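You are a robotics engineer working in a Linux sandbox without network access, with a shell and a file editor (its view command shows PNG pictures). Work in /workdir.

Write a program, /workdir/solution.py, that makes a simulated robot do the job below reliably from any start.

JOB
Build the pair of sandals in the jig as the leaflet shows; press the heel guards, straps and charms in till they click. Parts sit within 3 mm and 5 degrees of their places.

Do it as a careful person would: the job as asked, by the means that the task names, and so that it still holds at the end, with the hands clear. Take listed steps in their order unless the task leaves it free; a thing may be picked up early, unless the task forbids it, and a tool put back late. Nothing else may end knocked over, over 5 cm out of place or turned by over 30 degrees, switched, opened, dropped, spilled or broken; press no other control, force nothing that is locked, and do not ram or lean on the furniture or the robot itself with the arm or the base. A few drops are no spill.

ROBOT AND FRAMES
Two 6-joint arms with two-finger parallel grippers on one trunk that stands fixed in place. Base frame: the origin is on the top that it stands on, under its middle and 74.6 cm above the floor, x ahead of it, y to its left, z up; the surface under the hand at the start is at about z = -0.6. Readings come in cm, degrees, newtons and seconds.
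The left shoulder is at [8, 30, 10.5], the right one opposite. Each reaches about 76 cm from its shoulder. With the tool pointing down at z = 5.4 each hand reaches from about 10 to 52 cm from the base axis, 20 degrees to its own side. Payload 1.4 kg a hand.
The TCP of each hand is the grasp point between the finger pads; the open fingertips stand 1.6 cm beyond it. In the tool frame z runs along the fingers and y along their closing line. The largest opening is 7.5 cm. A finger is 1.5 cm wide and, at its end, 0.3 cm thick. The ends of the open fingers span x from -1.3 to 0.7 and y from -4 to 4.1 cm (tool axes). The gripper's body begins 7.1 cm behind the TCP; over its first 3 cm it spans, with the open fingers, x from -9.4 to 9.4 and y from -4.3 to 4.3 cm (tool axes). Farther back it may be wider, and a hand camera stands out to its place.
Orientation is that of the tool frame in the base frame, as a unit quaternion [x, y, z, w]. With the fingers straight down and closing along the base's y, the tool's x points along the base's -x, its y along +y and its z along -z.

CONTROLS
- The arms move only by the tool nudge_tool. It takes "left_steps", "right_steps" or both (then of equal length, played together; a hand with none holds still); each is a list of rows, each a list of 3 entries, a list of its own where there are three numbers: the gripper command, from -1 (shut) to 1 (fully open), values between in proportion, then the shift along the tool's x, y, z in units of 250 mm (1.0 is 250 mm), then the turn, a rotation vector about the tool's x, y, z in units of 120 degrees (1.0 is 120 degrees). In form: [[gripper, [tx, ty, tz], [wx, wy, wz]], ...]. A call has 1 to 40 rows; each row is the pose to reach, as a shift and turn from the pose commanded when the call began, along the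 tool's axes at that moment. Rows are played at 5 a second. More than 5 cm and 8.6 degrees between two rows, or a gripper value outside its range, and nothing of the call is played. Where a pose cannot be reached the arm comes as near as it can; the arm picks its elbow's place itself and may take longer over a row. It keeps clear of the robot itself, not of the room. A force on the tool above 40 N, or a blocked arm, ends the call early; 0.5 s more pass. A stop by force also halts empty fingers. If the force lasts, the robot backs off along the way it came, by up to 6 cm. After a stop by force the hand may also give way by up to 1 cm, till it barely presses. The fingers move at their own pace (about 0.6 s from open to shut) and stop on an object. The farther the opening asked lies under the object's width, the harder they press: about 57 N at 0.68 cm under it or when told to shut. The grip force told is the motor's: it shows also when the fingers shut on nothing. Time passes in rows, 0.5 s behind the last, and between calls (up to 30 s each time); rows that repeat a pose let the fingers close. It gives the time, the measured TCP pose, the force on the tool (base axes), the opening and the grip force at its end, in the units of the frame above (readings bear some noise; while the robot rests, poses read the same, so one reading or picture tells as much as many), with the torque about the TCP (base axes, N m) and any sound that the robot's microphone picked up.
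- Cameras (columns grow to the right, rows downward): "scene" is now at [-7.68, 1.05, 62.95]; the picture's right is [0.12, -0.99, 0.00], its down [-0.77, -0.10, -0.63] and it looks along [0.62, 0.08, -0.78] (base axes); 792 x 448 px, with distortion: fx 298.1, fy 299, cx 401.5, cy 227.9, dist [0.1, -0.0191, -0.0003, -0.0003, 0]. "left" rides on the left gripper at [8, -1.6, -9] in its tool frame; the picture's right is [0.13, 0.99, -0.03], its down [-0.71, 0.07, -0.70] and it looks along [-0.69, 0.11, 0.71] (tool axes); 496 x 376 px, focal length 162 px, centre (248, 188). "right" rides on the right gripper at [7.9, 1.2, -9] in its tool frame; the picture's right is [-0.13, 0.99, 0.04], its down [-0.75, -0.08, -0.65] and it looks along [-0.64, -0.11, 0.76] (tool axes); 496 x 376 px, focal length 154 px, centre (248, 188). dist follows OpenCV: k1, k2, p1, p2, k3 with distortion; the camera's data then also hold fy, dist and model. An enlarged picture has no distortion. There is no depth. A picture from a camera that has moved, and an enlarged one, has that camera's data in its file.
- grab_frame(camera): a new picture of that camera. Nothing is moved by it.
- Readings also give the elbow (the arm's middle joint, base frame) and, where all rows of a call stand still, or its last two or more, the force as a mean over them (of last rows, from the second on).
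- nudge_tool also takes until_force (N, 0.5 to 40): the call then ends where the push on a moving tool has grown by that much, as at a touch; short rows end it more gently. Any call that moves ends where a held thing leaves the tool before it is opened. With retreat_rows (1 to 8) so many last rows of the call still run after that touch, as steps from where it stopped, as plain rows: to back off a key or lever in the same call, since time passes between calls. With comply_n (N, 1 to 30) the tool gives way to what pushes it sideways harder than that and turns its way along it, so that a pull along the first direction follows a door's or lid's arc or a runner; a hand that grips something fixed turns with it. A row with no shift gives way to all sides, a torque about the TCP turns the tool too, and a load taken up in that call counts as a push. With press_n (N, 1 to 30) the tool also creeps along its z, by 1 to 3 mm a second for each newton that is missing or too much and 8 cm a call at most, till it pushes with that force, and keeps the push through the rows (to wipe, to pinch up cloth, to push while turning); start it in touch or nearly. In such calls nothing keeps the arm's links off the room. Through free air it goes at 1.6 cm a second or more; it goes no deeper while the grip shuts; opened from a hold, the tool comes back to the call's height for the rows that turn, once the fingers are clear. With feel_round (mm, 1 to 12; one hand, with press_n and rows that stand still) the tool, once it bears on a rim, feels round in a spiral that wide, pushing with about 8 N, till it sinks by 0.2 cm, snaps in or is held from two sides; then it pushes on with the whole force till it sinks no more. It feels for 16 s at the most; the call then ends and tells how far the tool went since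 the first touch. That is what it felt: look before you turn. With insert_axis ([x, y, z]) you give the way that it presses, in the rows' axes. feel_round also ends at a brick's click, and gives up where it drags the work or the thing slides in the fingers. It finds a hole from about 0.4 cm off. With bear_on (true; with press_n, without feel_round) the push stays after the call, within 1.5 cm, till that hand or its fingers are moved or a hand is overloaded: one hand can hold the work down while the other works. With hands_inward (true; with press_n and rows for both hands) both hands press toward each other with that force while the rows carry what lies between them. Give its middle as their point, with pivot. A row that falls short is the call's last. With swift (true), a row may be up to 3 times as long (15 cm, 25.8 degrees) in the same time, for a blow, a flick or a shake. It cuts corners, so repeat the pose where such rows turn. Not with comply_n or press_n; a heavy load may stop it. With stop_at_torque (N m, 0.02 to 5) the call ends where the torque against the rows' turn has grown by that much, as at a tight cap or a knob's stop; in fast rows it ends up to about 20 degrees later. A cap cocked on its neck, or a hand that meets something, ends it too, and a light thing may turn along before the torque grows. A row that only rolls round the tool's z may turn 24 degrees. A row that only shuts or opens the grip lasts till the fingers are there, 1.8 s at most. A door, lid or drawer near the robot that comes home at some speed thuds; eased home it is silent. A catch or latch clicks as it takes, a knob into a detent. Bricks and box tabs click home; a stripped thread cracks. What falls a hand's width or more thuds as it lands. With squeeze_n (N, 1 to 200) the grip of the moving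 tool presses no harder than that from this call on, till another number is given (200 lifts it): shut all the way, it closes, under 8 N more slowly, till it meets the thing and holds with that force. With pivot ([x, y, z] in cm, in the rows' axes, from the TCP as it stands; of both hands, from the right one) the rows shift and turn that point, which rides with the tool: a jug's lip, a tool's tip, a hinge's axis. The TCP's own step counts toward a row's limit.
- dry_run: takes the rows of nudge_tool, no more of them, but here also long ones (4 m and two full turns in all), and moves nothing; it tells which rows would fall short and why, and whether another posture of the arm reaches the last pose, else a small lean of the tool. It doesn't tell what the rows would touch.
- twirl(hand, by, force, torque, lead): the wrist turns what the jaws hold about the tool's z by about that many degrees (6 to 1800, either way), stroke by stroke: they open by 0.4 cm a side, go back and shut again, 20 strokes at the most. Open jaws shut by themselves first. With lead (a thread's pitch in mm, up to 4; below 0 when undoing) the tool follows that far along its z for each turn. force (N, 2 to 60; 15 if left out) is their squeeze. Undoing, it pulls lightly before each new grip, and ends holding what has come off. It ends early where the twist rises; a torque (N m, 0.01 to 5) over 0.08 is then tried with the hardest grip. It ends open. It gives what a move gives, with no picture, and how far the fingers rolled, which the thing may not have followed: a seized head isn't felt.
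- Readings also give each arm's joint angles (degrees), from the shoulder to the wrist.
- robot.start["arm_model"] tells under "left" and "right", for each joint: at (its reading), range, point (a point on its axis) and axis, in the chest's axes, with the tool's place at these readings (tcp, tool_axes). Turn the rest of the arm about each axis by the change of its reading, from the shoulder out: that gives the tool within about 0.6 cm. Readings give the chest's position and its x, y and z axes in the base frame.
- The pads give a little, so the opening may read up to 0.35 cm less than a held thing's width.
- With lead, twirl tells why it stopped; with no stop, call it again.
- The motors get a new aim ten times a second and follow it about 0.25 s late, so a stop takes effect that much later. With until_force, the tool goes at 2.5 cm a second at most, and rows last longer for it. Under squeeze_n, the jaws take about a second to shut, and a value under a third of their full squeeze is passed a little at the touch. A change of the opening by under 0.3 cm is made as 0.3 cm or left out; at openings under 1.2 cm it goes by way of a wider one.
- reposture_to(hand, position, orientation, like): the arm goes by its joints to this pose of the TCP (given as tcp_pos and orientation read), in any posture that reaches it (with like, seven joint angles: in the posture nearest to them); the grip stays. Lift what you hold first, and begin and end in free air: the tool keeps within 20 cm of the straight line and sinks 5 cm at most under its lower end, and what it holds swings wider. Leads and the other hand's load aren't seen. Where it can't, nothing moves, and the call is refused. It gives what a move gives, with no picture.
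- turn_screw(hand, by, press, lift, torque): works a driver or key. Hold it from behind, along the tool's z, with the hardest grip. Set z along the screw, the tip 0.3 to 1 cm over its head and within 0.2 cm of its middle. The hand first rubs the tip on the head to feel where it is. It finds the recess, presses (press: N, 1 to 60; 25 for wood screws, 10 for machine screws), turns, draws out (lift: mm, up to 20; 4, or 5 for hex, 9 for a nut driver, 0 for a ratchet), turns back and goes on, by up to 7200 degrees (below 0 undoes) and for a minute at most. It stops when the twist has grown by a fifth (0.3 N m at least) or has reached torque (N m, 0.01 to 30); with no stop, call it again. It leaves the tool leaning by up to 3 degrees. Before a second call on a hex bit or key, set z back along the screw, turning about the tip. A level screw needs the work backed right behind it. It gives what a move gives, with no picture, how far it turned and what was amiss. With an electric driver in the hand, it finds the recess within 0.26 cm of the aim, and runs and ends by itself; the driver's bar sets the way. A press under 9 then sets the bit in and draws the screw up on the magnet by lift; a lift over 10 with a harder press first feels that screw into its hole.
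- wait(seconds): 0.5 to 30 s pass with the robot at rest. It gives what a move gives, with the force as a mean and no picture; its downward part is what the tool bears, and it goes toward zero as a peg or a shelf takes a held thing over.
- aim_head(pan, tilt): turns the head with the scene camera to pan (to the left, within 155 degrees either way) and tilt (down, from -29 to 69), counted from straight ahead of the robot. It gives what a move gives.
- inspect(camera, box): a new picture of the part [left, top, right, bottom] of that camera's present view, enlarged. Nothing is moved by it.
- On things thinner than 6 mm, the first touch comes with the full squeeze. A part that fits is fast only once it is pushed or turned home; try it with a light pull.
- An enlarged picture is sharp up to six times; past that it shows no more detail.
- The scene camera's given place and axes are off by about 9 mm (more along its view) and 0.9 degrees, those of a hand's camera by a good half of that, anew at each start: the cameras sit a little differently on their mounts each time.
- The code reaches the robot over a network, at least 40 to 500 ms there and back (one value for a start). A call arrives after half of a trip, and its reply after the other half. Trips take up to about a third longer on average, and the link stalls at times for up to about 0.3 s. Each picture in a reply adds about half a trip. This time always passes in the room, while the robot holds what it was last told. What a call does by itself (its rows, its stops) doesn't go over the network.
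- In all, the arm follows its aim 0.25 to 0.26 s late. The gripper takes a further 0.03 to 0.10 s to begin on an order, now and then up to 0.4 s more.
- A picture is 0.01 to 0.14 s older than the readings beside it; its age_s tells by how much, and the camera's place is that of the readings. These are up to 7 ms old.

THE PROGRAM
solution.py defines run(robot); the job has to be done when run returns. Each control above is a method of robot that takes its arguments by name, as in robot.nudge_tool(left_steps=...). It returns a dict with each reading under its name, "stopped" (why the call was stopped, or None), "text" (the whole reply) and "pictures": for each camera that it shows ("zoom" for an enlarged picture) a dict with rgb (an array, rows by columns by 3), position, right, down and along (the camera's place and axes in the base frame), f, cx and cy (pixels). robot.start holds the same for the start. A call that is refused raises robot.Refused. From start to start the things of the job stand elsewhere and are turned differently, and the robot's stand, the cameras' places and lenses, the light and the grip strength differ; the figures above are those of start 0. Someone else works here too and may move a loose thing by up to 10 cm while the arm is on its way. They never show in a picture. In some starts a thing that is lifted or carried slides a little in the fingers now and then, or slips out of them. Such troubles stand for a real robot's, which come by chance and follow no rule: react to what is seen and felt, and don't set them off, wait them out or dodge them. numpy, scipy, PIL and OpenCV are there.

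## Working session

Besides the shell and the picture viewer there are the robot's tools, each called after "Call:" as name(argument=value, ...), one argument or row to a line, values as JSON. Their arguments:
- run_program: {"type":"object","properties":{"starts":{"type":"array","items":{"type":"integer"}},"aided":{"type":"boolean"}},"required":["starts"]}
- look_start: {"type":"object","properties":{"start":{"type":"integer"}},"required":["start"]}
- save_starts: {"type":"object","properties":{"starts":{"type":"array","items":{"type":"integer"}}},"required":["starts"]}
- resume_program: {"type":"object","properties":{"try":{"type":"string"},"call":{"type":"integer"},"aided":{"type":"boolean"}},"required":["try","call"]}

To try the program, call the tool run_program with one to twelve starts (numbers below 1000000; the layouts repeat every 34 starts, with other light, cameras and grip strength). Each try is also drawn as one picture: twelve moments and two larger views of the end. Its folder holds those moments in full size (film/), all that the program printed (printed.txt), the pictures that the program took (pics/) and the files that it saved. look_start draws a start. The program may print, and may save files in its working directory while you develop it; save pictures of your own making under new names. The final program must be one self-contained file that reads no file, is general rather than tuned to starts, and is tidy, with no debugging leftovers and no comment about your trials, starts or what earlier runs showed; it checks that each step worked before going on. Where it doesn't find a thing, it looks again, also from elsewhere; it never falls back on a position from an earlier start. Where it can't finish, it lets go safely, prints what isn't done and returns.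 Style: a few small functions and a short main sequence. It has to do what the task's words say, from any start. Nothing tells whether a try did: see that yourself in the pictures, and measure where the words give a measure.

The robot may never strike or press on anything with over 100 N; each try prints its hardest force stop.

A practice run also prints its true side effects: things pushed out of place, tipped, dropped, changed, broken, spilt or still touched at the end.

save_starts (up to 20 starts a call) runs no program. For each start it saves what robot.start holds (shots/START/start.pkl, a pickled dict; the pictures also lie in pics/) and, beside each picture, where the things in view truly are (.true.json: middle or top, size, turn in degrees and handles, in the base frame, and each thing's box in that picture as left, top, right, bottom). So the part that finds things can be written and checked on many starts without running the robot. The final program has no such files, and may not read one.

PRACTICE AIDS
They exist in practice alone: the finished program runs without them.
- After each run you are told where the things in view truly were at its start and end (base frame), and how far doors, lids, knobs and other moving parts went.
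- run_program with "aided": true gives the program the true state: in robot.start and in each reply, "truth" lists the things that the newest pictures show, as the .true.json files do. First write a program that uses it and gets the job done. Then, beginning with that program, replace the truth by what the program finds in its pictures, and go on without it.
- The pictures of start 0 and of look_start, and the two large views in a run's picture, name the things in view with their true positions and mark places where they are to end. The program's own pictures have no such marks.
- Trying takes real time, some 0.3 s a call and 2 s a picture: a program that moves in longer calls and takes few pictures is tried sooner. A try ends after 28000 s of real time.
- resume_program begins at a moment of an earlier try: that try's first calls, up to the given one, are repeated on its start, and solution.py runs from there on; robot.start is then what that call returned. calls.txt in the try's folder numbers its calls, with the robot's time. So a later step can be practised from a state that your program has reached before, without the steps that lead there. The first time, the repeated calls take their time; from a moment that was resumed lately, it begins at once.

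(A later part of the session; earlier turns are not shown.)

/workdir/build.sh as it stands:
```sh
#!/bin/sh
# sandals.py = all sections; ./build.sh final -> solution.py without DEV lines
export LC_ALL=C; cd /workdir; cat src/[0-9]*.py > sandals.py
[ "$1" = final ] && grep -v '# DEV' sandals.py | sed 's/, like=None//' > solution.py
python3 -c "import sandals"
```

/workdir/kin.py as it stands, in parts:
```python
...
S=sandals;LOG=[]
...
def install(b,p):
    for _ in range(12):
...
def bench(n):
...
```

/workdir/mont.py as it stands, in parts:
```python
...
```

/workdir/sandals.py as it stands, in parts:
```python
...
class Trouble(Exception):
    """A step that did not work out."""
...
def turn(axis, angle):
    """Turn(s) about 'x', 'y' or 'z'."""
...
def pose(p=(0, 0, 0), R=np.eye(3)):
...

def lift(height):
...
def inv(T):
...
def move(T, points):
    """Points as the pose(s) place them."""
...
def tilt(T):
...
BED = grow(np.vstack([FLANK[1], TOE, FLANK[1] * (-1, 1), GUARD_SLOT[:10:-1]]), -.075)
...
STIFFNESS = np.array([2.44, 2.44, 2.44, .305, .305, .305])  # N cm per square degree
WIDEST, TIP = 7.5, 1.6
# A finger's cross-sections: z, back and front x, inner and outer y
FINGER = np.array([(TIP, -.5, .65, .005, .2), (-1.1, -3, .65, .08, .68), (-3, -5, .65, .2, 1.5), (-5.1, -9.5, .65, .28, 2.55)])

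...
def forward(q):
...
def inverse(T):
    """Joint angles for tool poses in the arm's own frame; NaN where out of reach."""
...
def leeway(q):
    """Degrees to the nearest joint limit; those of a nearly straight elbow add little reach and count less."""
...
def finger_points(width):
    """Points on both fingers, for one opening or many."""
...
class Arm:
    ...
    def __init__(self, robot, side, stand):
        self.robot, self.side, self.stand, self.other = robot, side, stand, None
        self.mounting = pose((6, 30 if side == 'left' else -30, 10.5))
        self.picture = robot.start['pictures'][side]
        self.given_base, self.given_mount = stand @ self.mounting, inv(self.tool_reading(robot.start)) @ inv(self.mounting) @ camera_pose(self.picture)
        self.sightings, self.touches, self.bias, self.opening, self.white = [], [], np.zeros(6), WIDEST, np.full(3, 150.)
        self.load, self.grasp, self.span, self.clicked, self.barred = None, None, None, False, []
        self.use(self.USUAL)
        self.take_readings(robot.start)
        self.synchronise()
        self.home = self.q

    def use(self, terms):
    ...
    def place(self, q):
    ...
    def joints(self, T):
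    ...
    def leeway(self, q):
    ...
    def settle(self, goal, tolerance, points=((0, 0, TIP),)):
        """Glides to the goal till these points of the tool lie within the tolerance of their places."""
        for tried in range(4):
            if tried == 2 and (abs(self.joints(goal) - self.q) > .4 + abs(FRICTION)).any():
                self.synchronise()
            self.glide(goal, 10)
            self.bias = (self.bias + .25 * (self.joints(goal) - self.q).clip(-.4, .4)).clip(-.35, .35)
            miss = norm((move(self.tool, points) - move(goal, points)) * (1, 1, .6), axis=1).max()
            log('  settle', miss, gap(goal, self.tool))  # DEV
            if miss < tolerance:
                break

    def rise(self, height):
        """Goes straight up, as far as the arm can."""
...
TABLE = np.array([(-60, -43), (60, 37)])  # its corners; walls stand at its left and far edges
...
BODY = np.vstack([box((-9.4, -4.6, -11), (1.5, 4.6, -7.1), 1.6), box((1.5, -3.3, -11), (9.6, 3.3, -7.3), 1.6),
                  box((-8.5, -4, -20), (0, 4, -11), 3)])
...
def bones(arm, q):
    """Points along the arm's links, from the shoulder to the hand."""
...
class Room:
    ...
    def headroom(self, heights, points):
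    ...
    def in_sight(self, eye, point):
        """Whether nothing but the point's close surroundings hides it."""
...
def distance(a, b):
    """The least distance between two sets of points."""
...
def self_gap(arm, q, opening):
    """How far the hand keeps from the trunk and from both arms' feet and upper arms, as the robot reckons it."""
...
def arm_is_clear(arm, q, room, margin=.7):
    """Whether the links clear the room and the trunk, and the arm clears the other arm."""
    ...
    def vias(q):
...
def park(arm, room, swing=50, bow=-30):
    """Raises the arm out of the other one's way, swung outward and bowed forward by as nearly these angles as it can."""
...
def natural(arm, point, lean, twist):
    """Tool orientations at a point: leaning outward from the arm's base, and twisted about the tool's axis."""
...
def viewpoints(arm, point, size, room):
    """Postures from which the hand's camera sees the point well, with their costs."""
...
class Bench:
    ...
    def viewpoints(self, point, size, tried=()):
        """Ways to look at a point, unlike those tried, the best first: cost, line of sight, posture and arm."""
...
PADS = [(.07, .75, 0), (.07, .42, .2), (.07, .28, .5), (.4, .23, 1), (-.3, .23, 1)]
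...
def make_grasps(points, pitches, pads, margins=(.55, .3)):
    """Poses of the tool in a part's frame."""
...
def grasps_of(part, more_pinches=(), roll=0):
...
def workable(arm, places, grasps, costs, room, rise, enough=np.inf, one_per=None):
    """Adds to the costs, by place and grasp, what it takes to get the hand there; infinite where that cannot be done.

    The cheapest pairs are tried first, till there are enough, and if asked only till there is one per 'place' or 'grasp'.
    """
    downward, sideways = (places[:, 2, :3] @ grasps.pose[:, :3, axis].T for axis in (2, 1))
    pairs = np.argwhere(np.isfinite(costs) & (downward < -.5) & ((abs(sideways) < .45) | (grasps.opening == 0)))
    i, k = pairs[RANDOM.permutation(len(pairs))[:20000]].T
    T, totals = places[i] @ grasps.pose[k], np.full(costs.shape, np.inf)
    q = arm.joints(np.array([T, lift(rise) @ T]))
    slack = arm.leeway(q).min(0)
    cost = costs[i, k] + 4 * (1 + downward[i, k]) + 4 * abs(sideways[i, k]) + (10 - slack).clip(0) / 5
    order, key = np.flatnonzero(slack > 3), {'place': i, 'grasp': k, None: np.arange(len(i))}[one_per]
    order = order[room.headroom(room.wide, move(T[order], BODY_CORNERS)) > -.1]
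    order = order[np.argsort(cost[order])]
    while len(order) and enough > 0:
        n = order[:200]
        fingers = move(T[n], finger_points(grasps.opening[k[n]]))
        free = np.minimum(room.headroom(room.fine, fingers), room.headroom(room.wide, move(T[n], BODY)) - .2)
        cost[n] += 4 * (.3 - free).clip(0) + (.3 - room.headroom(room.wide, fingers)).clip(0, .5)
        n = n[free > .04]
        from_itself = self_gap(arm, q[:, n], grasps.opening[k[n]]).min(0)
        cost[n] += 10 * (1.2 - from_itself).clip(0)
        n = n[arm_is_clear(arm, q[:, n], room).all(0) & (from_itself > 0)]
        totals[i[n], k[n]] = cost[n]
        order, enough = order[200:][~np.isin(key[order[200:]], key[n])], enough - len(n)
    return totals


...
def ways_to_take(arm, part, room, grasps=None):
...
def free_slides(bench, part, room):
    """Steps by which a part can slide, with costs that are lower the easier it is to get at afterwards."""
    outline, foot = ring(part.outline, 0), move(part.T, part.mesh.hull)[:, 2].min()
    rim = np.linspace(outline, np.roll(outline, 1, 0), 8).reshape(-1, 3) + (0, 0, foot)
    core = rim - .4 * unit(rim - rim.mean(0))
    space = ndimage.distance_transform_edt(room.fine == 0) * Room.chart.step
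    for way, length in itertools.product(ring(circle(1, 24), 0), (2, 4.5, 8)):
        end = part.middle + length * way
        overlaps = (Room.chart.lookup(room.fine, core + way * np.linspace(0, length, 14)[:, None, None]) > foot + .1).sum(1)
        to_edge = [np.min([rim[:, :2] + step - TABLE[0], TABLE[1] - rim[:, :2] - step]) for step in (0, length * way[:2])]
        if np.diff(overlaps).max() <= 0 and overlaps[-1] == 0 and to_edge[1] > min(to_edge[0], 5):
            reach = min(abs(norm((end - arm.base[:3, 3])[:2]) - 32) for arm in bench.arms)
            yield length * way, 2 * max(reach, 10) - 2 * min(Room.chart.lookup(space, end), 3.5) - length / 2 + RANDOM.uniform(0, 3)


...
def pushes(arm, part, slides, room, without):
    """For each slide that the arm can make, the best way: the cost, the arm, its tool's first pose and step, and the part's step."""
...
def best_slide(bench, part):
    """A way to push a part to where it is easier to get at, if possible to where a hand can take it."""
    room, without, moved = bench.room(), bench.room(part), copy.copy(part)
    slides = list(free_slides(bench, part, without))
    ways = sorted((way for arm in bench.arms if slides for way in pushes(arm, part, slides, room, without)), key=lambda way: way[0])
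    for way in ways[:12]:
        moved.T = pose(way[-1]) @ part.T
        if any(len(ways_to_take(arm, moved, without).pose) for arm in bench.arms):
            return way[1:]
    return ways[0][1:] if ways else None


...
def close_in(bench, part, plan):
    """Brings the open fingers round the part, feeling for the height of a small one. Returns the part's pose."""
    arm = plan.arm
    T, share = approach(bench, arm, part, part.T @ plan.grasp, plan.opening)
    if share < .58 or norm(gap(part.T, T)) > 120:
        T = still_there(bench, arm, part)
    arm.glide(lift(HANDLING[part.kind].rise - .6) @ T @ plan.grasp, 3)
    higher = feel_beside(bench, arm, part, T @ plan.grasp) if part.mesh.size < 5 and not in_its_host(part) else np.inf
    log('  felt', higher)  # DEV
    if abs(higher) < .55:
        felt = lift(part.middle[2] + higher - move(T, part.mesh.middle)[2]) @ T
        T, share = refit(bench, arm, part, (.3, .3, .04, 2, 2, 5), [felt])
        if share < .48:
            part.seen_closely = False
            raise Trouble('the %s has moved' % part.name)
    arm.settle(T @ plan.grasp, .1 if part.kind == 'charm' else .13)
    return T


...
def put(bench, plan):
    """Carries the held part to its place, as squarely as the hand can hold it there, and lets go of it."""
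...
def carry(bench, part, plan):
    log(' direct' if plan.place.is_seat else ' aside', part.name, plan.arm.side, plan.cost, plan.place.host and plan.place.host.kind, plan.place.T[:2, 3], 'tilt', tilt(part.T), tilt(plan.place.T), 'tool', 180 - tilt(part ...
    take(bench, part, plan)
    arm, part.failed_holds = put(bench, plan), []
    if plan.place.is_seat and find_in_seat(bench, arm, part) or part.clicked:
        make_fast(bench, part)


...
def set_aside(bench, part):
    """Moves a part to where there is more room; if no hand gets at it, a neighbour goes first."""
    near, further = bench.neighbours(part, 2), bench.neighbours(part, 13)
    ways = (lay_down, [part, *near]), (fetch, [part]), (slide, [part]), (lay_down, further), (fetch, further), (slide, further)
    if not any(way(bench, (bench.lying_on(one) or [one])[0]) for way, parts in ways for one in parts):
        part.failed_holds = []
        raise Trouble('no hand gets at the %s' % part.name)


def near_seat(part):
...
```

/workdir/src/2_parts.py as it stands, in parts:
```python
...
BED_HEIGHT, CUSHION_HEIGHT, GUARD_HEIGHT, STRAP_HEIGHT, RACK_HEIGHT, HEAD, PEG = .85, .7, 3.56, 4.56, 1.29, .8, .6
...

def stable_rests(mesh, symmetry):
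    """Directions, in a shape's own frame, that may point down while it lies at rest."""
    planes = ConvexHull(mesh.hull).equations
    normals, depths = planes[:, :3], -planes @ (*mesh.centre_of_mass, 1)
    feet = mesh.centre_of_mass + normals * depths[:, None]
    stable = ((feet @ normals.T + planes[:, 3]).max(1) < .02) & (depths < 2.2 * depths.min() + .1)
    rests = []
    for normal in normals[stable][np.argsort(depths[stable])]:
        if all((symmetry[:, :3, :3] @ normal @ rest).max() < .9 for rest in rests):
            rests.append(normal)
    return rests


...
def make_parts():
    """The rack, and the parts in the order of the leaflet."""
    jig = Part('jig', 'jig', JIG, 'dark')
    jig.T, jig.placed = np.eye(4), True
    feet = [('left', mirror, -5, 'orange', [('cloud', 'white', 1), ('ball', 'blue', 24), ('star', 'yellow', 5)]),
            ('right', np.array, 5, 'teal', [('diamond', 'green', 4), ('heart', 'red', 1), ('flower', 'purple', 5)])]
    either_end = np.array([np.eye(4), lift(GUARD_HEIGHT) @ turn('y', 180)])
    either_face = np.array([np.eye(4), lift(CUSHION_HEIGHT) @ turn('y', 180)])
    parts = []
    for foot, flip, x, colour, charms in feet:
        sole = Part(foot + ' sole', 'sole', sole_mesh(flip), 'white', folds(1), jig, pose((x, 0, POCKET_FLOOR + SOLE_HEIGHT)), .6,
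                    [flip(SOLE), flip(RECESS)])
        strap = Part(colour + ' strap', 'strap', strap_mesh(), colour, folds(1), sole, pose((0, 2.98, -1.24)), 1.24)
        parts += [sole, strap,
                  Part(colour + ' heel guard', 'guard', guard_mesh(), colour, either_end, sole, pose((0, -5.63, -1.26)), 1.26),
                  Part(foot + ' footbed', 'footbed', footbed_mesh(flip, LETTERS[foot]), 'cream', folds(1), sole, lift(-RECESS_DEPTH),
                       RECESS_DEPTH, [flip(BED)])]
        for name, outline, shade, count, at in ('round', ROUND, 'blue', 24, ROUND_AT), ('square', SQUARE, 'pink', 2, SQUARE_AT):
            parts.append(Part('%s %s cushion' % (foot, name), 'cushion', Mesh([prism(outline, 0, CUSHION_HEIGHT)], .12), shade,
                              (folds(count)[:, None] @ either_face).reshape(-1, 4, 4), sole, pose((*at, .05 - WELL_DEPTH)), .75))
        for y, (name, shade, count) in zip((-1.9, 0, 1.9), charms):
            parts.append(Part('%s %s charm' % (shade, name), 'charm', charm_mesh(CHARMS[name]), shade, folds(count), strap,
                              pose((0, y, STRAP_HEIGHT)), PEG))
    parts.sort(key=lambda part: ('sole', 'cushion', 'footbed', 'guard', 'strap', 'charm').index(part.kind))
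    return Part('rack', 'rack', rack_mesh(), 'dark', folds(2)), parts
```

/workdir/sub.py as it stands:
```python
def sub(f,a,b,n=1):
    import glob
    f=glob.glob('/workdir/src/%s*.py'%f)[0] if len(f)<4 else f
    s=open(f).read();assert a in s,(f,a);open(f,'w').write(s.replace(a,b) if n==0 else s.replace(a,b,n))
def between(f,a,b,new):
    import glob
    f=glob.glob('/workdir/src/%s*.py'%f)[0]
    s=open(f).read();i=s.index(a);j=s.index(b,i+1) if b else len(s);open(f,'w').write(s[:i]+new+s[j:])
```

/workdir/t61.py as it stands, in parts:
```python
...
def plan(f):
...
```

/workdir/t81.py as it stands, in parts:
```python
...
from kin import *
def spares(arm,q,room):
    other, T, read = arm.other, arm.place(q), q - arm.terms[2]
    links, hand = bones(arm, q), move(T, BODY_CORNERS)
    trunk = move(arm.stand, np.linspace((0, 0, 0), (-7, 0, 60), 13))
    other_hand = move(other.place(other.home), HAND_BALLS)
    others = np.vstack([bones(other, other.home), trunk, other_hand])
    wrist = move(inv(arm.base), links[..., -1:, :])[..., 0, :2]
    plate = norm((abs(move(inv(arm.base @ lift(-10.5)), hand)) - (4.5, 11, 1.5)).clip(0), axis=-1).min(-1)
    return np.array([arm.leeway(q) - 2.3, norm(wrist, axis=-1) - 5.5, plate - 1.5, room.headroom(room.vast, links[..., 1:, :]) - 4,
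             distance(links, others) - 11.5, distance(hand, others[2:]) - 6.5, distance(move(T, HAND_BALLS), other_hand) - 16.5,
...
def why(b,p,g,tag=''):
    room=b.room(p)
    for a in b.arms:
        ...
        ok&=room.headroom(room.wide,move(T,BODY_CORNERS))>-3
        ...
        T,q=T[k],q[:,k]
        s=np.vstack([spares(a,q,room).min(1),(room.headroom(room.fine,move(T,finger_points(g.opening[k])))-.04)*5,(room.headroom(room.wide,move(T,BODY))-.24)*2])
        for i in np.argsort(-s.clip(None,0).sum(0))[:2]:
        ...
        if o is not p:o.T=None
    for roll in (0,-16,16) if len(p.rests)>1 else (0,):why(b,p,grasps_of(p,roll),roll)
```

```bash
cd /workdir && export OPENBLAS_NUM_THREADS=1 && python3 - <<'E'
s=open('t81.py').read()
a,b=s.index('def spares'),s.index('def why')
s=s[:a]+'''def spares(arm,q,room,opening):
    other, T, links = arm.other, arm.place(q), bones(arm, q)
    hand, other_hand = (move(place, [(-3.8, 0, -6.1), (4, 0, -10)]) for place in (T, other.place(other.home)))
    other_arm = np.vstack([bones(other, other.home), other_hand])
    wrist = move(inv(arm.base), links[..., -1:, :])[..., 0, :2]
    return np.array([arm.leeway(q) - 2.3, norm(wrist, axis=-1) - 5.5, room.headroom(room.vast, links[..., 1:, :]) - 4,
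             distance(links, other_arm) - 11.5, distance(links, move(arm.stand, TRUNK_BALLS[:, :3])) - 8.5,
             distance(move(T, BODY_CORNERS), other_arm[2:]) - 6.5, distance(hand, other_hand) - 16.5, self_gap(arm, q, opening) +.7])-.7
N='lee wrist vast links trunk hand ohand self fing body'.split()
'''+s[b:]
s=s.replace("spares(a,q,room)","spares(a,q,room,g.opening[k])").replace("grasps_of(p,roll)","grasps_of(p,END_PINCHES.get(p.kind,[]),roll)").replace("[:2]:","[:1]:")
open('t81.py','w').write(s)
E
python3 t81.py 1 7 18 9; cat > t87.py <<'E'
from t81 import *
b=bench(18);p=b.parts[9]
for a in b.arms:park(a,b.room())
room=b.room()
for arm in b.arms:
    point=p.middle;size=p.mesh.size
    spots = np.array([(1.5, 0, 7), (3, 0, 10), (-3, 0, 9), (-6, 0, 14)]) * (1, 1, 1 + size / 50)
    lean, twist, spot = (a.ravel() for a in np.meshgrid(np.arange(-30, 46, 15.), np.arange(-90, 91, 30.), np.arange(4)))
    R = natural(arm, point, lean, twist)
    T = pose(point - (R[:, :3, :3] @ spots[spot, :, None])[..., 0], R)
    q = arm.joints(T);s=np.nan_to_num(spares(arm,q,room,7.5),nan=-99);s[-1]-=1.5
    for i in np.argsort(-s.clip(None,0).sum(0))[:4]:print(arm.side,lean[i],twist[i],spot[i],q[i].round(),{n:round(float(v),1) for n,v in zip(N,s[:,i]) if v<0})
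E
python3 t87.py; ls runs/050_start171/*.png runs/051_start222/*.png
```

```text
1 right footbed 130.94360727257555
0 left 614 lean 18 side 0.00 w4.9 [-100.   34.   84.   48.  -11.  -42.] {'links': -0.1, 'trunk': -4.2}
0 right 954 lean 18 side -0.00 w4.9 [113. -19. 145.  36.  -4. -10.] {'self': -0.1}
18 teal heel guard 84.10820370683682
0 left 128 lean 45 side 0.12 w4.9 [-98.  38.  86.  11.   5.  14.] {'links': -2.4, 'trunk': -4.4, 'hand': -1.8, 'self': -2.1}
0 right 456 lean 36 side -0.12 w4.9 [106.   3. 144.  65. -17.  34.] {'self': -1.0}
-16 left 180 lean 35 side 0.23 w3.4 [-114.   58.   55.   49.  -30.   97.] {'trunk': -4.9, 'fing': -1.3}
-16 right 480 lean 28 side 0.25 w3.4 [116. -55. 157.  71. -28. -44.] {'self': -2.2}
16 left 136 lean 44 side -0.21 w3.4 [-109.   54.   55.   48.  -38.  -73.] {'links': -0.6, 'trunk': -6.1, 'fing': -1.0, 'body': -0.3}
16 right 540 lean 23 side -0.39 w4.7 [140. -10. 142.  70.   6.  73.] {'fing': -1.0}
left 45.0 -90.0 1 [-88.  18. 108.   9.   9. -83.] {'self': -0.6}
left 45.0 -90.0 0 [-90.  24. 105.   6.   7. -85.] {'trunk': -0.6, 'self': -1.4}
left 45.0 90.0 3 [-96.   8. 113.  14.   3.  91.] {'trunk': -3.1}
left 45.0 60.0 3 [-96.   7. 116.  12.   2.  61.] {'trunk': -3.3}
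right 0.0 60.0 1 [135. -29. 126.  82.  -1.  33.] {'self': -0.1}
right 15.0 30.0 1 [137. -45. 131.  80.  -7.   6.] {'self': -1.1}
right 0.0 60.0 0 [139. -32. 136.  76.  -1.  37.] {'self': -1.4}
right -15.0 90.0 0 [141. -19. 131.  82.   5.  70.] {'self': -1.5}
runs/050_start171/film.png
runs/050_start171/plan0026.png
runs/050_start171/plan0107.png
runs/051_start222/film.png
runs/051_start222/plan0026.png
runs/051_start222/plan0105.png
runs/051_start222/plan0811.png
runs/051_start222/plan0856.png
runs/051_start222/plan0901.png
runs/051_start222/plan0924.png
runs/051_start222/plan1033.png
runs/051_start222/plan1056.png
runs/051_start222/plan1634.png
runs/051_start222/plan1657.png
runs/051_start222/plan1768.png
runs/051_start222/plan1791.png
runs/051_start222/plan2590.png
```

```bash
cd /workdir && export OPENBLAS_NUM_THREADS=1 && cat > e.py <<'E'
from sub import *
between('6_','def viewpoints(arm, point, size, room):',None,'''def viewpoints(arm, point, size, room):
    """Postures from which the hand's camera sees the point well, with their costs."""
    spots = np.array([(1.5, 0, 7), (3, 0, 10), (-3, 0, 9), (-6, 0, 14)]) * (1, 1, 1 + size / 50)
    aside, lean, twist, spot = np.transpose(list(itertools.product((0, -45, 45), range(-30, 46, 15), range(-90, 91, 30), range(4))))
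    R = turn('z', aside) @ natural(arm, point, lean, twist)
    T = pose(point - (R[:, :3, :3] @ spots[spot, :, None])[..., 0], R)
    q = arm.joints(T)
    good = arm.leeway(q) > 3
    T, q, cost = T[good], q[good], (abs(aside) / 15 + np.maximum(lean, -3 * lean) / 20 + abs(twist) / 90 + spot)[good]
    free = room.headroom(room.wide, move(T, np.vstack([BODY, finger_points(WIDEST)])))
    good = arm_is_clear(arm, q, room) & (free > 1.5) & (self_gap(arm, q, WIDEST) > 1)
    return q[good], (cost + 4 * ~room.in_sight((T @ arm.mount)[:, :3, 3], point))[good]
''')
E
python3 e.py && ./build.sh && cat > t87.py <<'E'
from t81 import *
b=bench(18);p=b.parts[9]
for a in b.arms:park(a,b.room())
print(len(b.viewpoints(p.middle,p.mesh.size)))
b=bench(1);p=b.parts[7];b.parts[16].T=None
for a in b.arms:park(a,b.room())
print(move(inv(b.stand),move(p.T,[(0,-7.7,0),(0,8,0)])).round(1),BED[BED[:,0]>0].round(1).tolist())
a=b.arms[1];room=b.room(p)
for y in -6,-5,-3.5,-2,0,2,4,5.3,6:
    g=make_grasps([((0,y,.7),0,np.interp(y,(-6,-1.45),(4.15,4.9)),0)],np.arange(-42,43,3.),PADS[1:2],(.3,))
    T=p.T@g.pose;q=a.joints(np.array([T,lift(1.8)@T]));s=np.nan_to_num(spares(a,q,room,g.opening).min(1),nan=-9);v=np.where(s[:-1].min(0)>0,s[-1],-9);print(y,v.max().round(1),180-tilt(T[v.argmax()]).round(),q[0,v.argmax()].round())
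E
python3 t87.py; python3 - <<'E'
import cv2,numpy as np
a=cv2.imread('/workdir/runs/050_start171/plan0107.png');b=cv2.imread('/workdir/runs/050_start171/plan0026.png')
cv2.imwrite('/workdir/v/a.png',cv2.resize(np.hstack([a[330:,330:650],b[330:,330:650]]),None,fx=2,fy=2))
E
```

```text
12
[[  3.6 -20.5  -0.4]
 [ -5.1  -7.5  -0.2]] [[2.5, -1.4], [2.5, 6.1], [2.1, 6.8], [1.5, 7.4], [0.8, 7.8], [0.6, -7.6], [1.1, -7.4], [1.6, -7.0], [1.9, -6.5], [2.1, -5.9]]
-6 -1.9 15.0 [113.  -4. 139.  59.   1. -10.]
-5 -1.0 15.0 [114.  -2. 137.  59.   1. -10.]
-3.5 -0.8 9.0 [114.  -5. 138.  56.   0. -10.]
-2 -0.8 3.0 [114.  -9. 139.  52.  -1. -10.]
0 -0.8 3.0 [114. -11. 139.  48.  -2. -10.]
2 -0.4 12.0 [113. -16. 143.  41.  -3. -10.]
4 -0.4 21.0 [113. -20. 147.  32.  -5. -10.]
5.3 -0.6 24.0 [113. -20. 147.  29.  -6.  -9.]
6 -0.7 27.0 [113. -21. 149.  25.  -6.  -9.]
```

View /workdir/v/a.png

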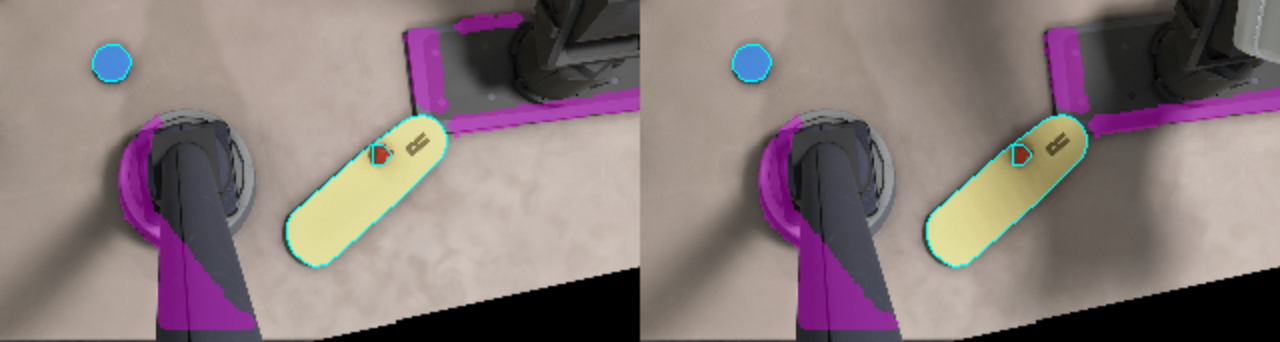

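```bash
cd /workdir && export OPENBLAS_NUM_THREADS=1 && cat > e.py <<'E'
from sub import *
sub('8_',"""        to_edge = [np.min([rim[:, :2] + step - TABLE[0], TABLE[1] - rim[:, :2] - step]) for step in (0, length * way[:2])]
        if np.diff(overlaps).max() <= 0 and overlaps[-1] == 0 and to_edge[1] > min(to_edge[0], 5):""",
"""        to_edge = [np.min([at[:2] - TABLE[0], TABLE[1] - at[:2]]) for at in (part.middle, end)]
        if np.diff(overlaps).max() <= 0 and overlaps[-1] == 0 and to_edge[1] > min(to_edge[0], 6):""")
between('8_',"    room, without, moved = bench.room(), bench.room(part), copy.copy(part)",None,'''    room, without, moved, grasps = bench.room(), bench.room(part), copy.copy(part), grasps_of(part)
    slides = list(free_slides(bench, part, without))
    ways = sorted((way for arm in bench.arms if slides for way in pushes(arm, part, slides, room, without)), key=lambda way: way[0])

    def cost_with_taking(way):
        moved.T, moved.failed_holds = pose(way[-1]) @ part.T, []
        costs = np.concatenate([np.full(8, 70), *(ways_to_take(arm, moved, without, grasps).cost for arm in bench.arms)])
        return way[0] + np.sort(costs)[:8].mean()
    return min(ways[:30], key=cost_with_taking)[1:] if ways else None
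''')
sub('8_',"(from_itself > 0)]","(from_itself > arm.least_gap)]")
sub('4_',"        self.use(self.USUAL)\n        self.take","        self.least_gap = LEAST_GAP\n        self.use(self.USUAL)\n        self.take")
sub('4_',"WIDEST, TIP = 7.5, 1.6\n","WIDEST, TIP = 7.5, 1.6\nLEAST_GAP = .2  # how near a hand is planned to come to where the robot would stop it, to keep clear of itself\n")
sub('9_',"""        part.failed_holds = []
        raise Trouble('no hand""","""        part.failed_holds = []
        for arm in bench.arms:
            arm.least_gap = max(arm.least_gap - .3, -1.3)
        raise Trouble('no hand""")
sub('9_',"""    arm, part.failed_holds = put(bench, plan), []
""","""    arm, part.failed_holds = put(bench, plan), []
    arm.least_gap = arm.other.least_gap = LEAST_GAP
""")
sub('4_',"""            if miss < tolerance:
                break
""","""            if miss < tolerance:
                break
        return miss
""")
sub('4_','lie within the tolerance of their places."""','lie within the tolerance of their places. Returns the miss."""')
sub('9_',"""    arm.settle(T @ plan.grasp, .1 if part.kind == 'charm' else .13)
""","""    if arm.settle(T @ plan.grasp, .1 if part.kind == 'charm' else .13) > .5:
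        arm.rise(2)
        part.seen_closely = False
        raise Trouble('the fingers do not get down to the %s' % part.name)
""")
E
python3 e.py && ./build.sh && ./K "1 18 8" "23 5 12 30" -v | grep -v "aside"
```

```text
 shove white cloud right [ 2 -0 0] [0 5 0 ] 24 side 0 axis 0
 shove right footbed right [ 21 -30 0] [ 2 -4 0 ] 10 side 0 axis 0
1 54s 34 moves [1 shove left sole] [1 shove right footbed]
 shove teal guard right [ 28 -29 1] [ 5 -1 0 ] 34 side -0 axis 1
18 42s 33 moves [1 shove teal guard]
 shove white cloud left [15 17 0] [ 4 -7 0 ] 30 side 0 axis 0
8 46s 34 moves [1 shove left sole]
 shove left square cushion left [ -4 -21 0] [8 0 0 ] 30 side 0 axis 0
23 30s 29 moves [1 shove left square]
 shove left round cushion right [ 4 27 0] [ 2 -8 0 ] 43 side 0 axis 0
 shove right sole right [45 8 1] [ -2 -10 0 ] 46 side 0 axis 0
 shove right sole right [43 1 1] [-4 -7 0 ] 41 side 0 axis 0
5 49s 33 moves [1 shove left sole] [2 shove right sole]
 shove left round cushion left [ 1 26 0] [-6 -6 0 ] 43 side -0 axis 0
12 26s 28 moves [1 shove left sole]
 shove white cloud left [ 3 21 0] [ 8 -2 0 ] 28 side 0 axis 1
 shove white cloud left [11 19 0] [ 4 -7 0 ] 28 side 0 axis 0
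Traceback (most recent call last):
 File "/workdir/kin.py", line 80, in <module>
 try:install(b,p)
 ~~~~~~~^^^^^
 File "/workdir/kin.py", line 38, in install
 attempt(b,S.advance,p)
 ~~~~~~~^^^^^^^^^^^^^^^
 File "/workdir/sandals.py", line 2407, in attempt
 step(bench, part)
 ~~~~^^^^^^^^^^^^^
 File "/workdir/kin.py", line 34, in adv
 f(b,p)
 ~^^^^^
 File "/workdir/sandals.py", line 2375, in advance
 if not any(way(bench, (bench.lying_on(one) or [one])[0]) for way, parts in ways for one in parts):
 ~~~^^^^^^^^^^^^^^^^^^^^^^^^^^^^^^^^^^^^^^^^^^^^^^^^^^^^^^^^^^^^^^^^^^^^^^^^^^^^^^^^^^^^^^^
 File "/workdir/sandals.py", line 2328, in <genexpr>
 if not any(way(bench, (bench.lying_on(one) or [one])[0]) for way, parts in ways for one in parts):
 ~~~^^^^^^^^^^^^^^^^^^^^^^^^^^^^^^^^^^^^^^^^^^
 File "/workdir/kin.py", line 24, in slide
 if f(b,p):c=pose(p.middle);p.T=c@turn('z',RANDOM.uniform(-25,25)*(p.mesh.size<5))@inv(c)@p.T;return True
 ~^^^^^
 File "/workdir/sandals.py", line 2300, in slide
 arm.grip(next((width for width in (WIDEST, 5, 2) if self_gap(arm, arm.q, width) > 1), 0))
 ~~~~~~~~^^^^^^^^^^^^^^^^^^^^^^^^^^^^^^^^^^^^^^^^^^^^^^^^^^^^^^^^^^^^^^^^^^^^^^^^^^^^^^^^^^^
 File "/workdir/kin.py", line 9, in grip
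 def grip(s,o,q=200):s.opening=o;s.width=o or sys._getframe(1).f_locals.get('plan',Move(*[0]*6)).width
 ^^^^^^^^^^^^^^^^^^^^^^^^^^^^^^^^^^^^^^^^^^^^^^^^^^^^^^^^
AttributeError: 'tuple' object has no attribute 'width'
```

```bash
cd /workdir && export OPENBLAS_NUM_THREADS=1 && sed -i 's/^def grip(s,o,q=200).*/def grip(s,o,q=200):s.opening=s.width=o/' kin.py && cat snaps.py | head -30; for s in 226 228 230 231 232 233 234 235 236; do echo $s $(grep -a "refit red heart\|misfit red heart\|direct red heart" runs/053_start$s/log.txt | tail -7 | sed 's/red heart charm//; s/ [0-9]*s / /; s/\[.* \([-0-9.]*\) *\]/\1/; s/clicked//' | cut -c1-40 | tr '\n' ';'); done
```

```text
from dev import *
import sys
def loadsnap(run,n):
    d=pickle.load(open(f'/workdir/runs/{run}/snaps/{int(n):04d}.pkl','rb'));d['view'].rgb=cv2.imdecode(d['view'].rgb,1);return d
rack,parts=make_parts();P={p.name:p for p in [rack,parts[0].host]+parts}
if __name__=='__main__':
    fs=[];run=None
    import os;args=[]
    for a in sys.argv[2:]:
        if 'start' in a:run=a;continue
        lo,hi=int(a.split('-')[0]),int(a.split('-')[-1]);args+=[(run,n) for n in range(lo,hi+1) if os.path.exists(f'runs/{run}/snaps/{n:04d}.pkl')]
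    for run,a in args:
        d=loadsnap(run,a);s=600/d['view'].rgb.shape[1]
        f=f'v/s_{run[-7:]}_{a}.png';cv2.imwrite(f,draw(d['view'],[(P[d['name']].mesh.squashed(*d['squash']) if d.get('squash') else P[d['name']].mesh,d['T'])],s,d['blockers']));fs.append(f)
    import subprocess;subprocess.run(['python3','mont.py',sys.argv[1],os.environ.get('H','220'),'1',*fs])
226 1176 refit 0.83 0.81;1180 refit 0.86 -2.48;1187 refit 0.6 0.19;1188 refit 0.69 ;1191 refit 0.73 -3.62;1202 refit 0.95 ;1202 misfit 0.02 0.01 1.81 True;
228 1030 refit 0.89 -0.31;1033 refit 0.86 -0.14;1047 refit 0.91 0.27;1047 misfit 0.03 0.1 0.27 False;1050 refit 0.95 1.37;1055 refit 0.83 0.06;1063 misfit 0.11 0.12 0.01 True;
230 1152 refit 0.78 ;1156 refit 0.76 -1.09;1167 refit 0.94 1.04;1167 misfit 0.02 0.25 1.03 False;1172 refit 0.94 1.49;1176 refit 0.75 2.33;1183 misfit 0.18 0.09 1.38 True;
231 1033 direct right 5.67 strap 1.51 w 1.;1036 refit 0.86 0.17;1040 refit 0.82 0.14;1046 refit 0.67 -0.07;1049 refit 0.64 ;1060 refit 0.94 0.54;1060 misfit 0.02 0.04 0.53 True;
232 946 direct left 5.64 strap 1.51 w 1.64;949 refit 0.83 0.67;953 refit 0.83 -0.02;960 refit 0.69 -0.25;963 refit 0.68 -3.43;976 refit 0.93 2.14;976 misfit 0.02 0.04 2.13 True;
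233 1363 direct right 5.64 strap 1.51 w 1.;1366 refit 0.86 0.38;1370 refit 0.77 -3.04;1374 refit 0.65 -2.45;1377 refit 0.66 ;1389 refit 0.95 3.84;1389 misfit 0.01 0.03 3.84 True;
234 1368 direct left 5.67 strap 1.51 w 1.6;1371 refit 0.89 -0.68;1375 refit 0.89 0.33;1379 refit 0.8 -0.94;1382 refit 0.69 -1.06;1394 refit 0.93 3.21;1394 misfit 0.02 0.02 3.21 True;
235 991 refit 0.75 ;1001 refit 0.82 0.41;1011 refit 0.9 ;1011 misfit 0.07 0.11 2.0 False;1015 refit 0.9 1.35;1020 refit 0.75 1.53;1028 misfit 0.1 0.11 0.1 True;
236 999 direct left 6.83 strap 1.51 w 1.64;1002 refit 0.9 0.39;1006 refit 0.91 ;1011 refit 0.8 -0.17;1014 refit 0.71 -0.37;1027 refit 0.92 2.85;1027 misfit 0.03 0.02 2.84 True;
```

```bash
cd /workdir && H=330 python3 snaps.py 4 053_start233 1370 1377 1389 053_start232 963 053_start234 1382 053_start236 1014 053_start231 1049 053_start226 1191
```

```text
(no output)
```

View /workdir/v/a.png

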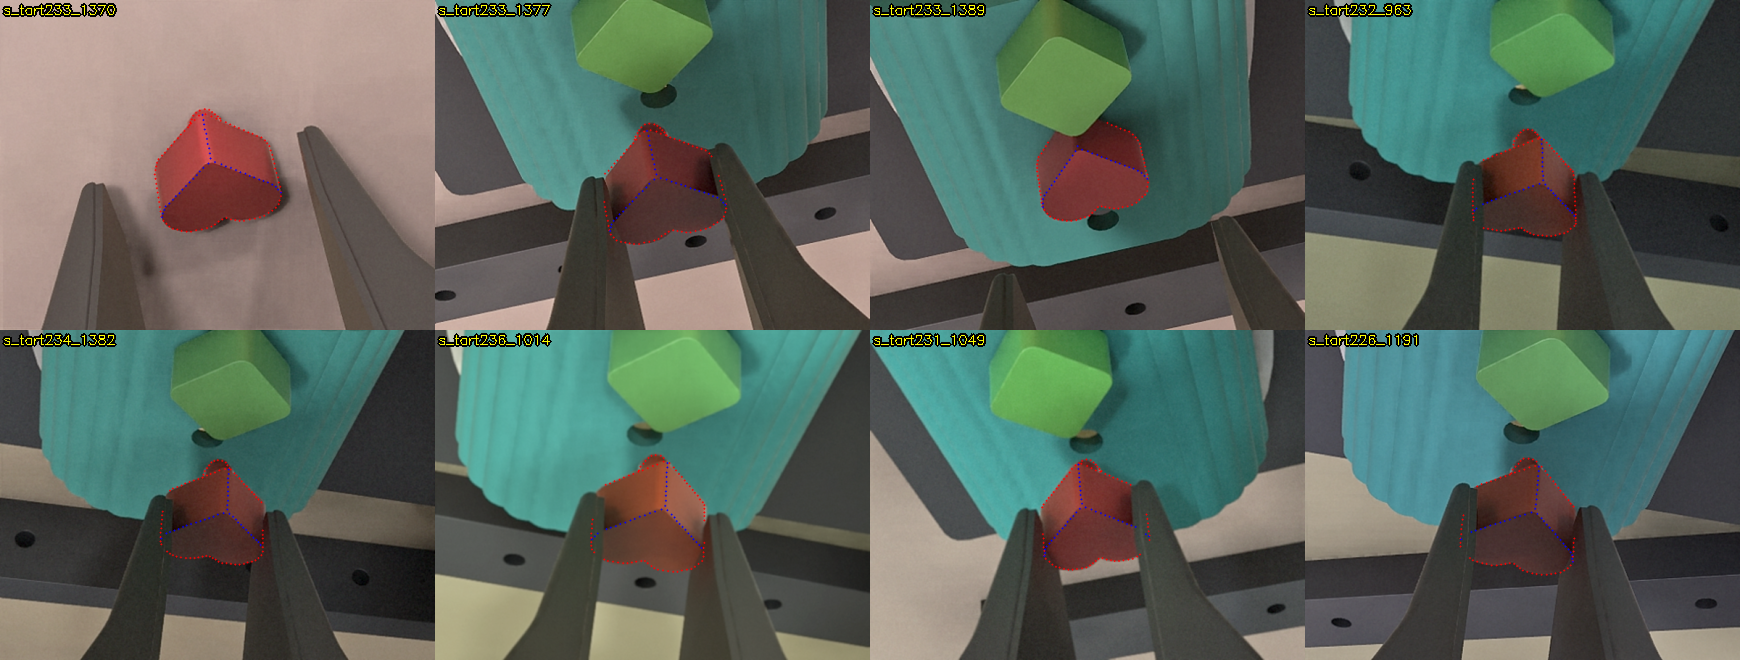

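```bash
cd /workdir && export OPENBLAS_NUM_THREADS=1 && cat > e.py <<'E'
from sub import *
sub('2_',"""                              pose((0, y, STRAP_HEIGHT)), PEG))
""","""                              pose((0, y, STRAP_HEIGHT)) @ turn('z', HEART_ALLOWANCE * (name == 'heart')), PEG))
""")
sub('2_',"""

def stable_rests(""","""HEART_ALLOWANCE = -2.3  # degrees by which it is set back, as it turns a little while it is pressed in


def stable_rests(""")
E
python3 e.py && ./build.sh && grep -n -B2 -A3 "^HEART_ALL\|)HEART" src/2_parts.py; ./K "30 2 3 6 7 11 13 14 15" "16 17 20 22 24 26 27 28 31"
```

```text
86-    'heart': both_halves(np.array([(0, -.773), (.086, -.69), (.742, .021), (.819, .256), (.745, .524), (.52, .7), (.226, .703), (0, .531)])),
87-    'flower': five_times(np.array([(.323, .446), (.293, .632), (.169, .764), (0, .815)]))}
88:HEART_ALLOWANCE = -2.3  # degrees by which it is set back, as it turns a little while it is pressed in
89-
90-
91-def stable_rests(mesh, symmetry):
30 34s 31 moves [1 shove left sole] [1 shove left square]
2 25s 27 moves 
3 28s 29 moves 
6 35s 31 moves 
7 32s 28 moves 
11 35s 31 moves 
13 35s 32 moves (teal strap no clear way for the left arm)
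14 40s 33 moves (teal strap no clear way for the right arm)
15 30s 29 moves 
16 38s 29 moves [1 shove left sole]
17 25s 27 moves [1 shove left sole] (orange strap no clear way for the left arm)
20 38s 29 moves 
22 32s 28 moves 
24 33s 30 moves 
26 28s 28 moves 
27 29s 27 moves 
28 41s 30 moves 
31 29s 25 moves 
```

```bash
cd /workdir && export OPENBLAS_NUM_THREADS=1 && cat > t88.py <<'E'
from t81 import *
import traceback
f=S.plan_route
def pr(arm,goal,room,load=np.zeros((0,3))):
    try:return f(arm,goal,room,load)
    except Trouble:
        op=max(arm.width,arm.opening);q=np.array([arm.q,goal]);s=spares(arm,q,room,op)
        pts=np.vstack([BODY,finger_points(op)[::3],load])
        print([x.name for x in traceback.extract_stack()[-6:-1]],q.round().tolist(),[{n:round(float(v),1) for n,v in zip(N,r) if v<.5} for r in s.T],room.headroom(room.wide,move(arm.place(q),pts)).round(1))
        raise
S.plan_route=pr
for n in args:
    b=bench(n)
    for i,p in enumerate(b.parts[:12]):
        LOG.clear()
        try:install(b,p)
        except (Trouble,Stuck):print('fail',p.name)
    print(n,'done')
E
(python3 t88.py 13 14 13 14 > /tmp/a.txt & python3 t88.py 17 18 25 17 > /tmp/b.txt; wait); cat /tmp/a.txt /tmp/b.txt
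```

```text
['seize', 'close_in', 'approach', 'go', 'travel'] [[20.0, 39.0, 59.0, 83.0, -0.0, -0.0], [23.0, 34.0, 77.0, 71.0, -0.0, -28.0]] [{}, {}] [4.4 5.2]
13 done
['seize', 'close_in', 'approach', 'go', 'travel'] [[1.0, 42.0, 53.0, 71.0, 0.0, 0.0], [-0.0, 48.0, 51.0, 75.0, 10.0, 53.0]] [{}, {}] [4.7 5.1]
14 done
['seize', 'close_in', 'approach', 'go', 'travel'] [[20.0, 39.0, 59.0, 83.0, -0.0, -0.0], [23.0, 34.0, 77.0, 71.0, -0.0, -28.0]] [{}, {}] [4.4 5.2]
13 done
14 done
['seize', 'close_in', 'approach', 'go', 'travel'] [[-2.0, 39.0, 58.0, 84.0, 0.0, -26.0], [-8.0, 36.0, 72.0, 73.0, 0.0, 22.0]] [{}, {}] [4.4 5.2]
17 done
18 done
25 done
['seize', 'close_in', 'approach', 'go', 'travel'] [[-2.0, 39.0, 58.0, 84.0, 0.0, -26.0], [-8.0, 36.0, 72.0, 73.0, 0.0, 22.0]] [{}, {}] [4.4 5.2]
17 done
```

```bash
cd /workdir && export OPENBLAS_NUM_THREADS=1 && cat > e.py <<'E'
from sub import *
between('6_','    def vias(q):','    ways = [np.array','''    def vias(q):
        tucked = [np.array([q[0], *middle, 0, q[5]]) for middle in ((-10, 110, 75), (-15, 85, 80))]
        higher = inverse(lift(3.5) @ forward(q))
        raised = [q - (0, back, 0, 0, 0, 0) for back in (0, 5, 10, 16, 24)] + [higher] * bool(leeway(higher) > 2)
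        return [[via] for via in raised + tucked] + [[q - (0, 6, 0, 0, 0, 0), via] for via in tucked]
''')
E
python3 e.py && ./build.sh && (python3 t88.py 13 14 > /tmp/a.txt & python3 t88.py 17 25 > /tmp/b.txt; wait); cat /tmp/a.txt /tmp/b.txt
```

```text
['seize', 'close_in', 'approach', 'go', 'travel'] [[20.0, 39.0, 59.0, 83.0, -0.0, -0.0], [23.0, 34.0, 77.0, 71.0, -0.0, -28.0]] [{}, {}] [4.4 5.2]
13 done
14 done
17 done
25 done
```

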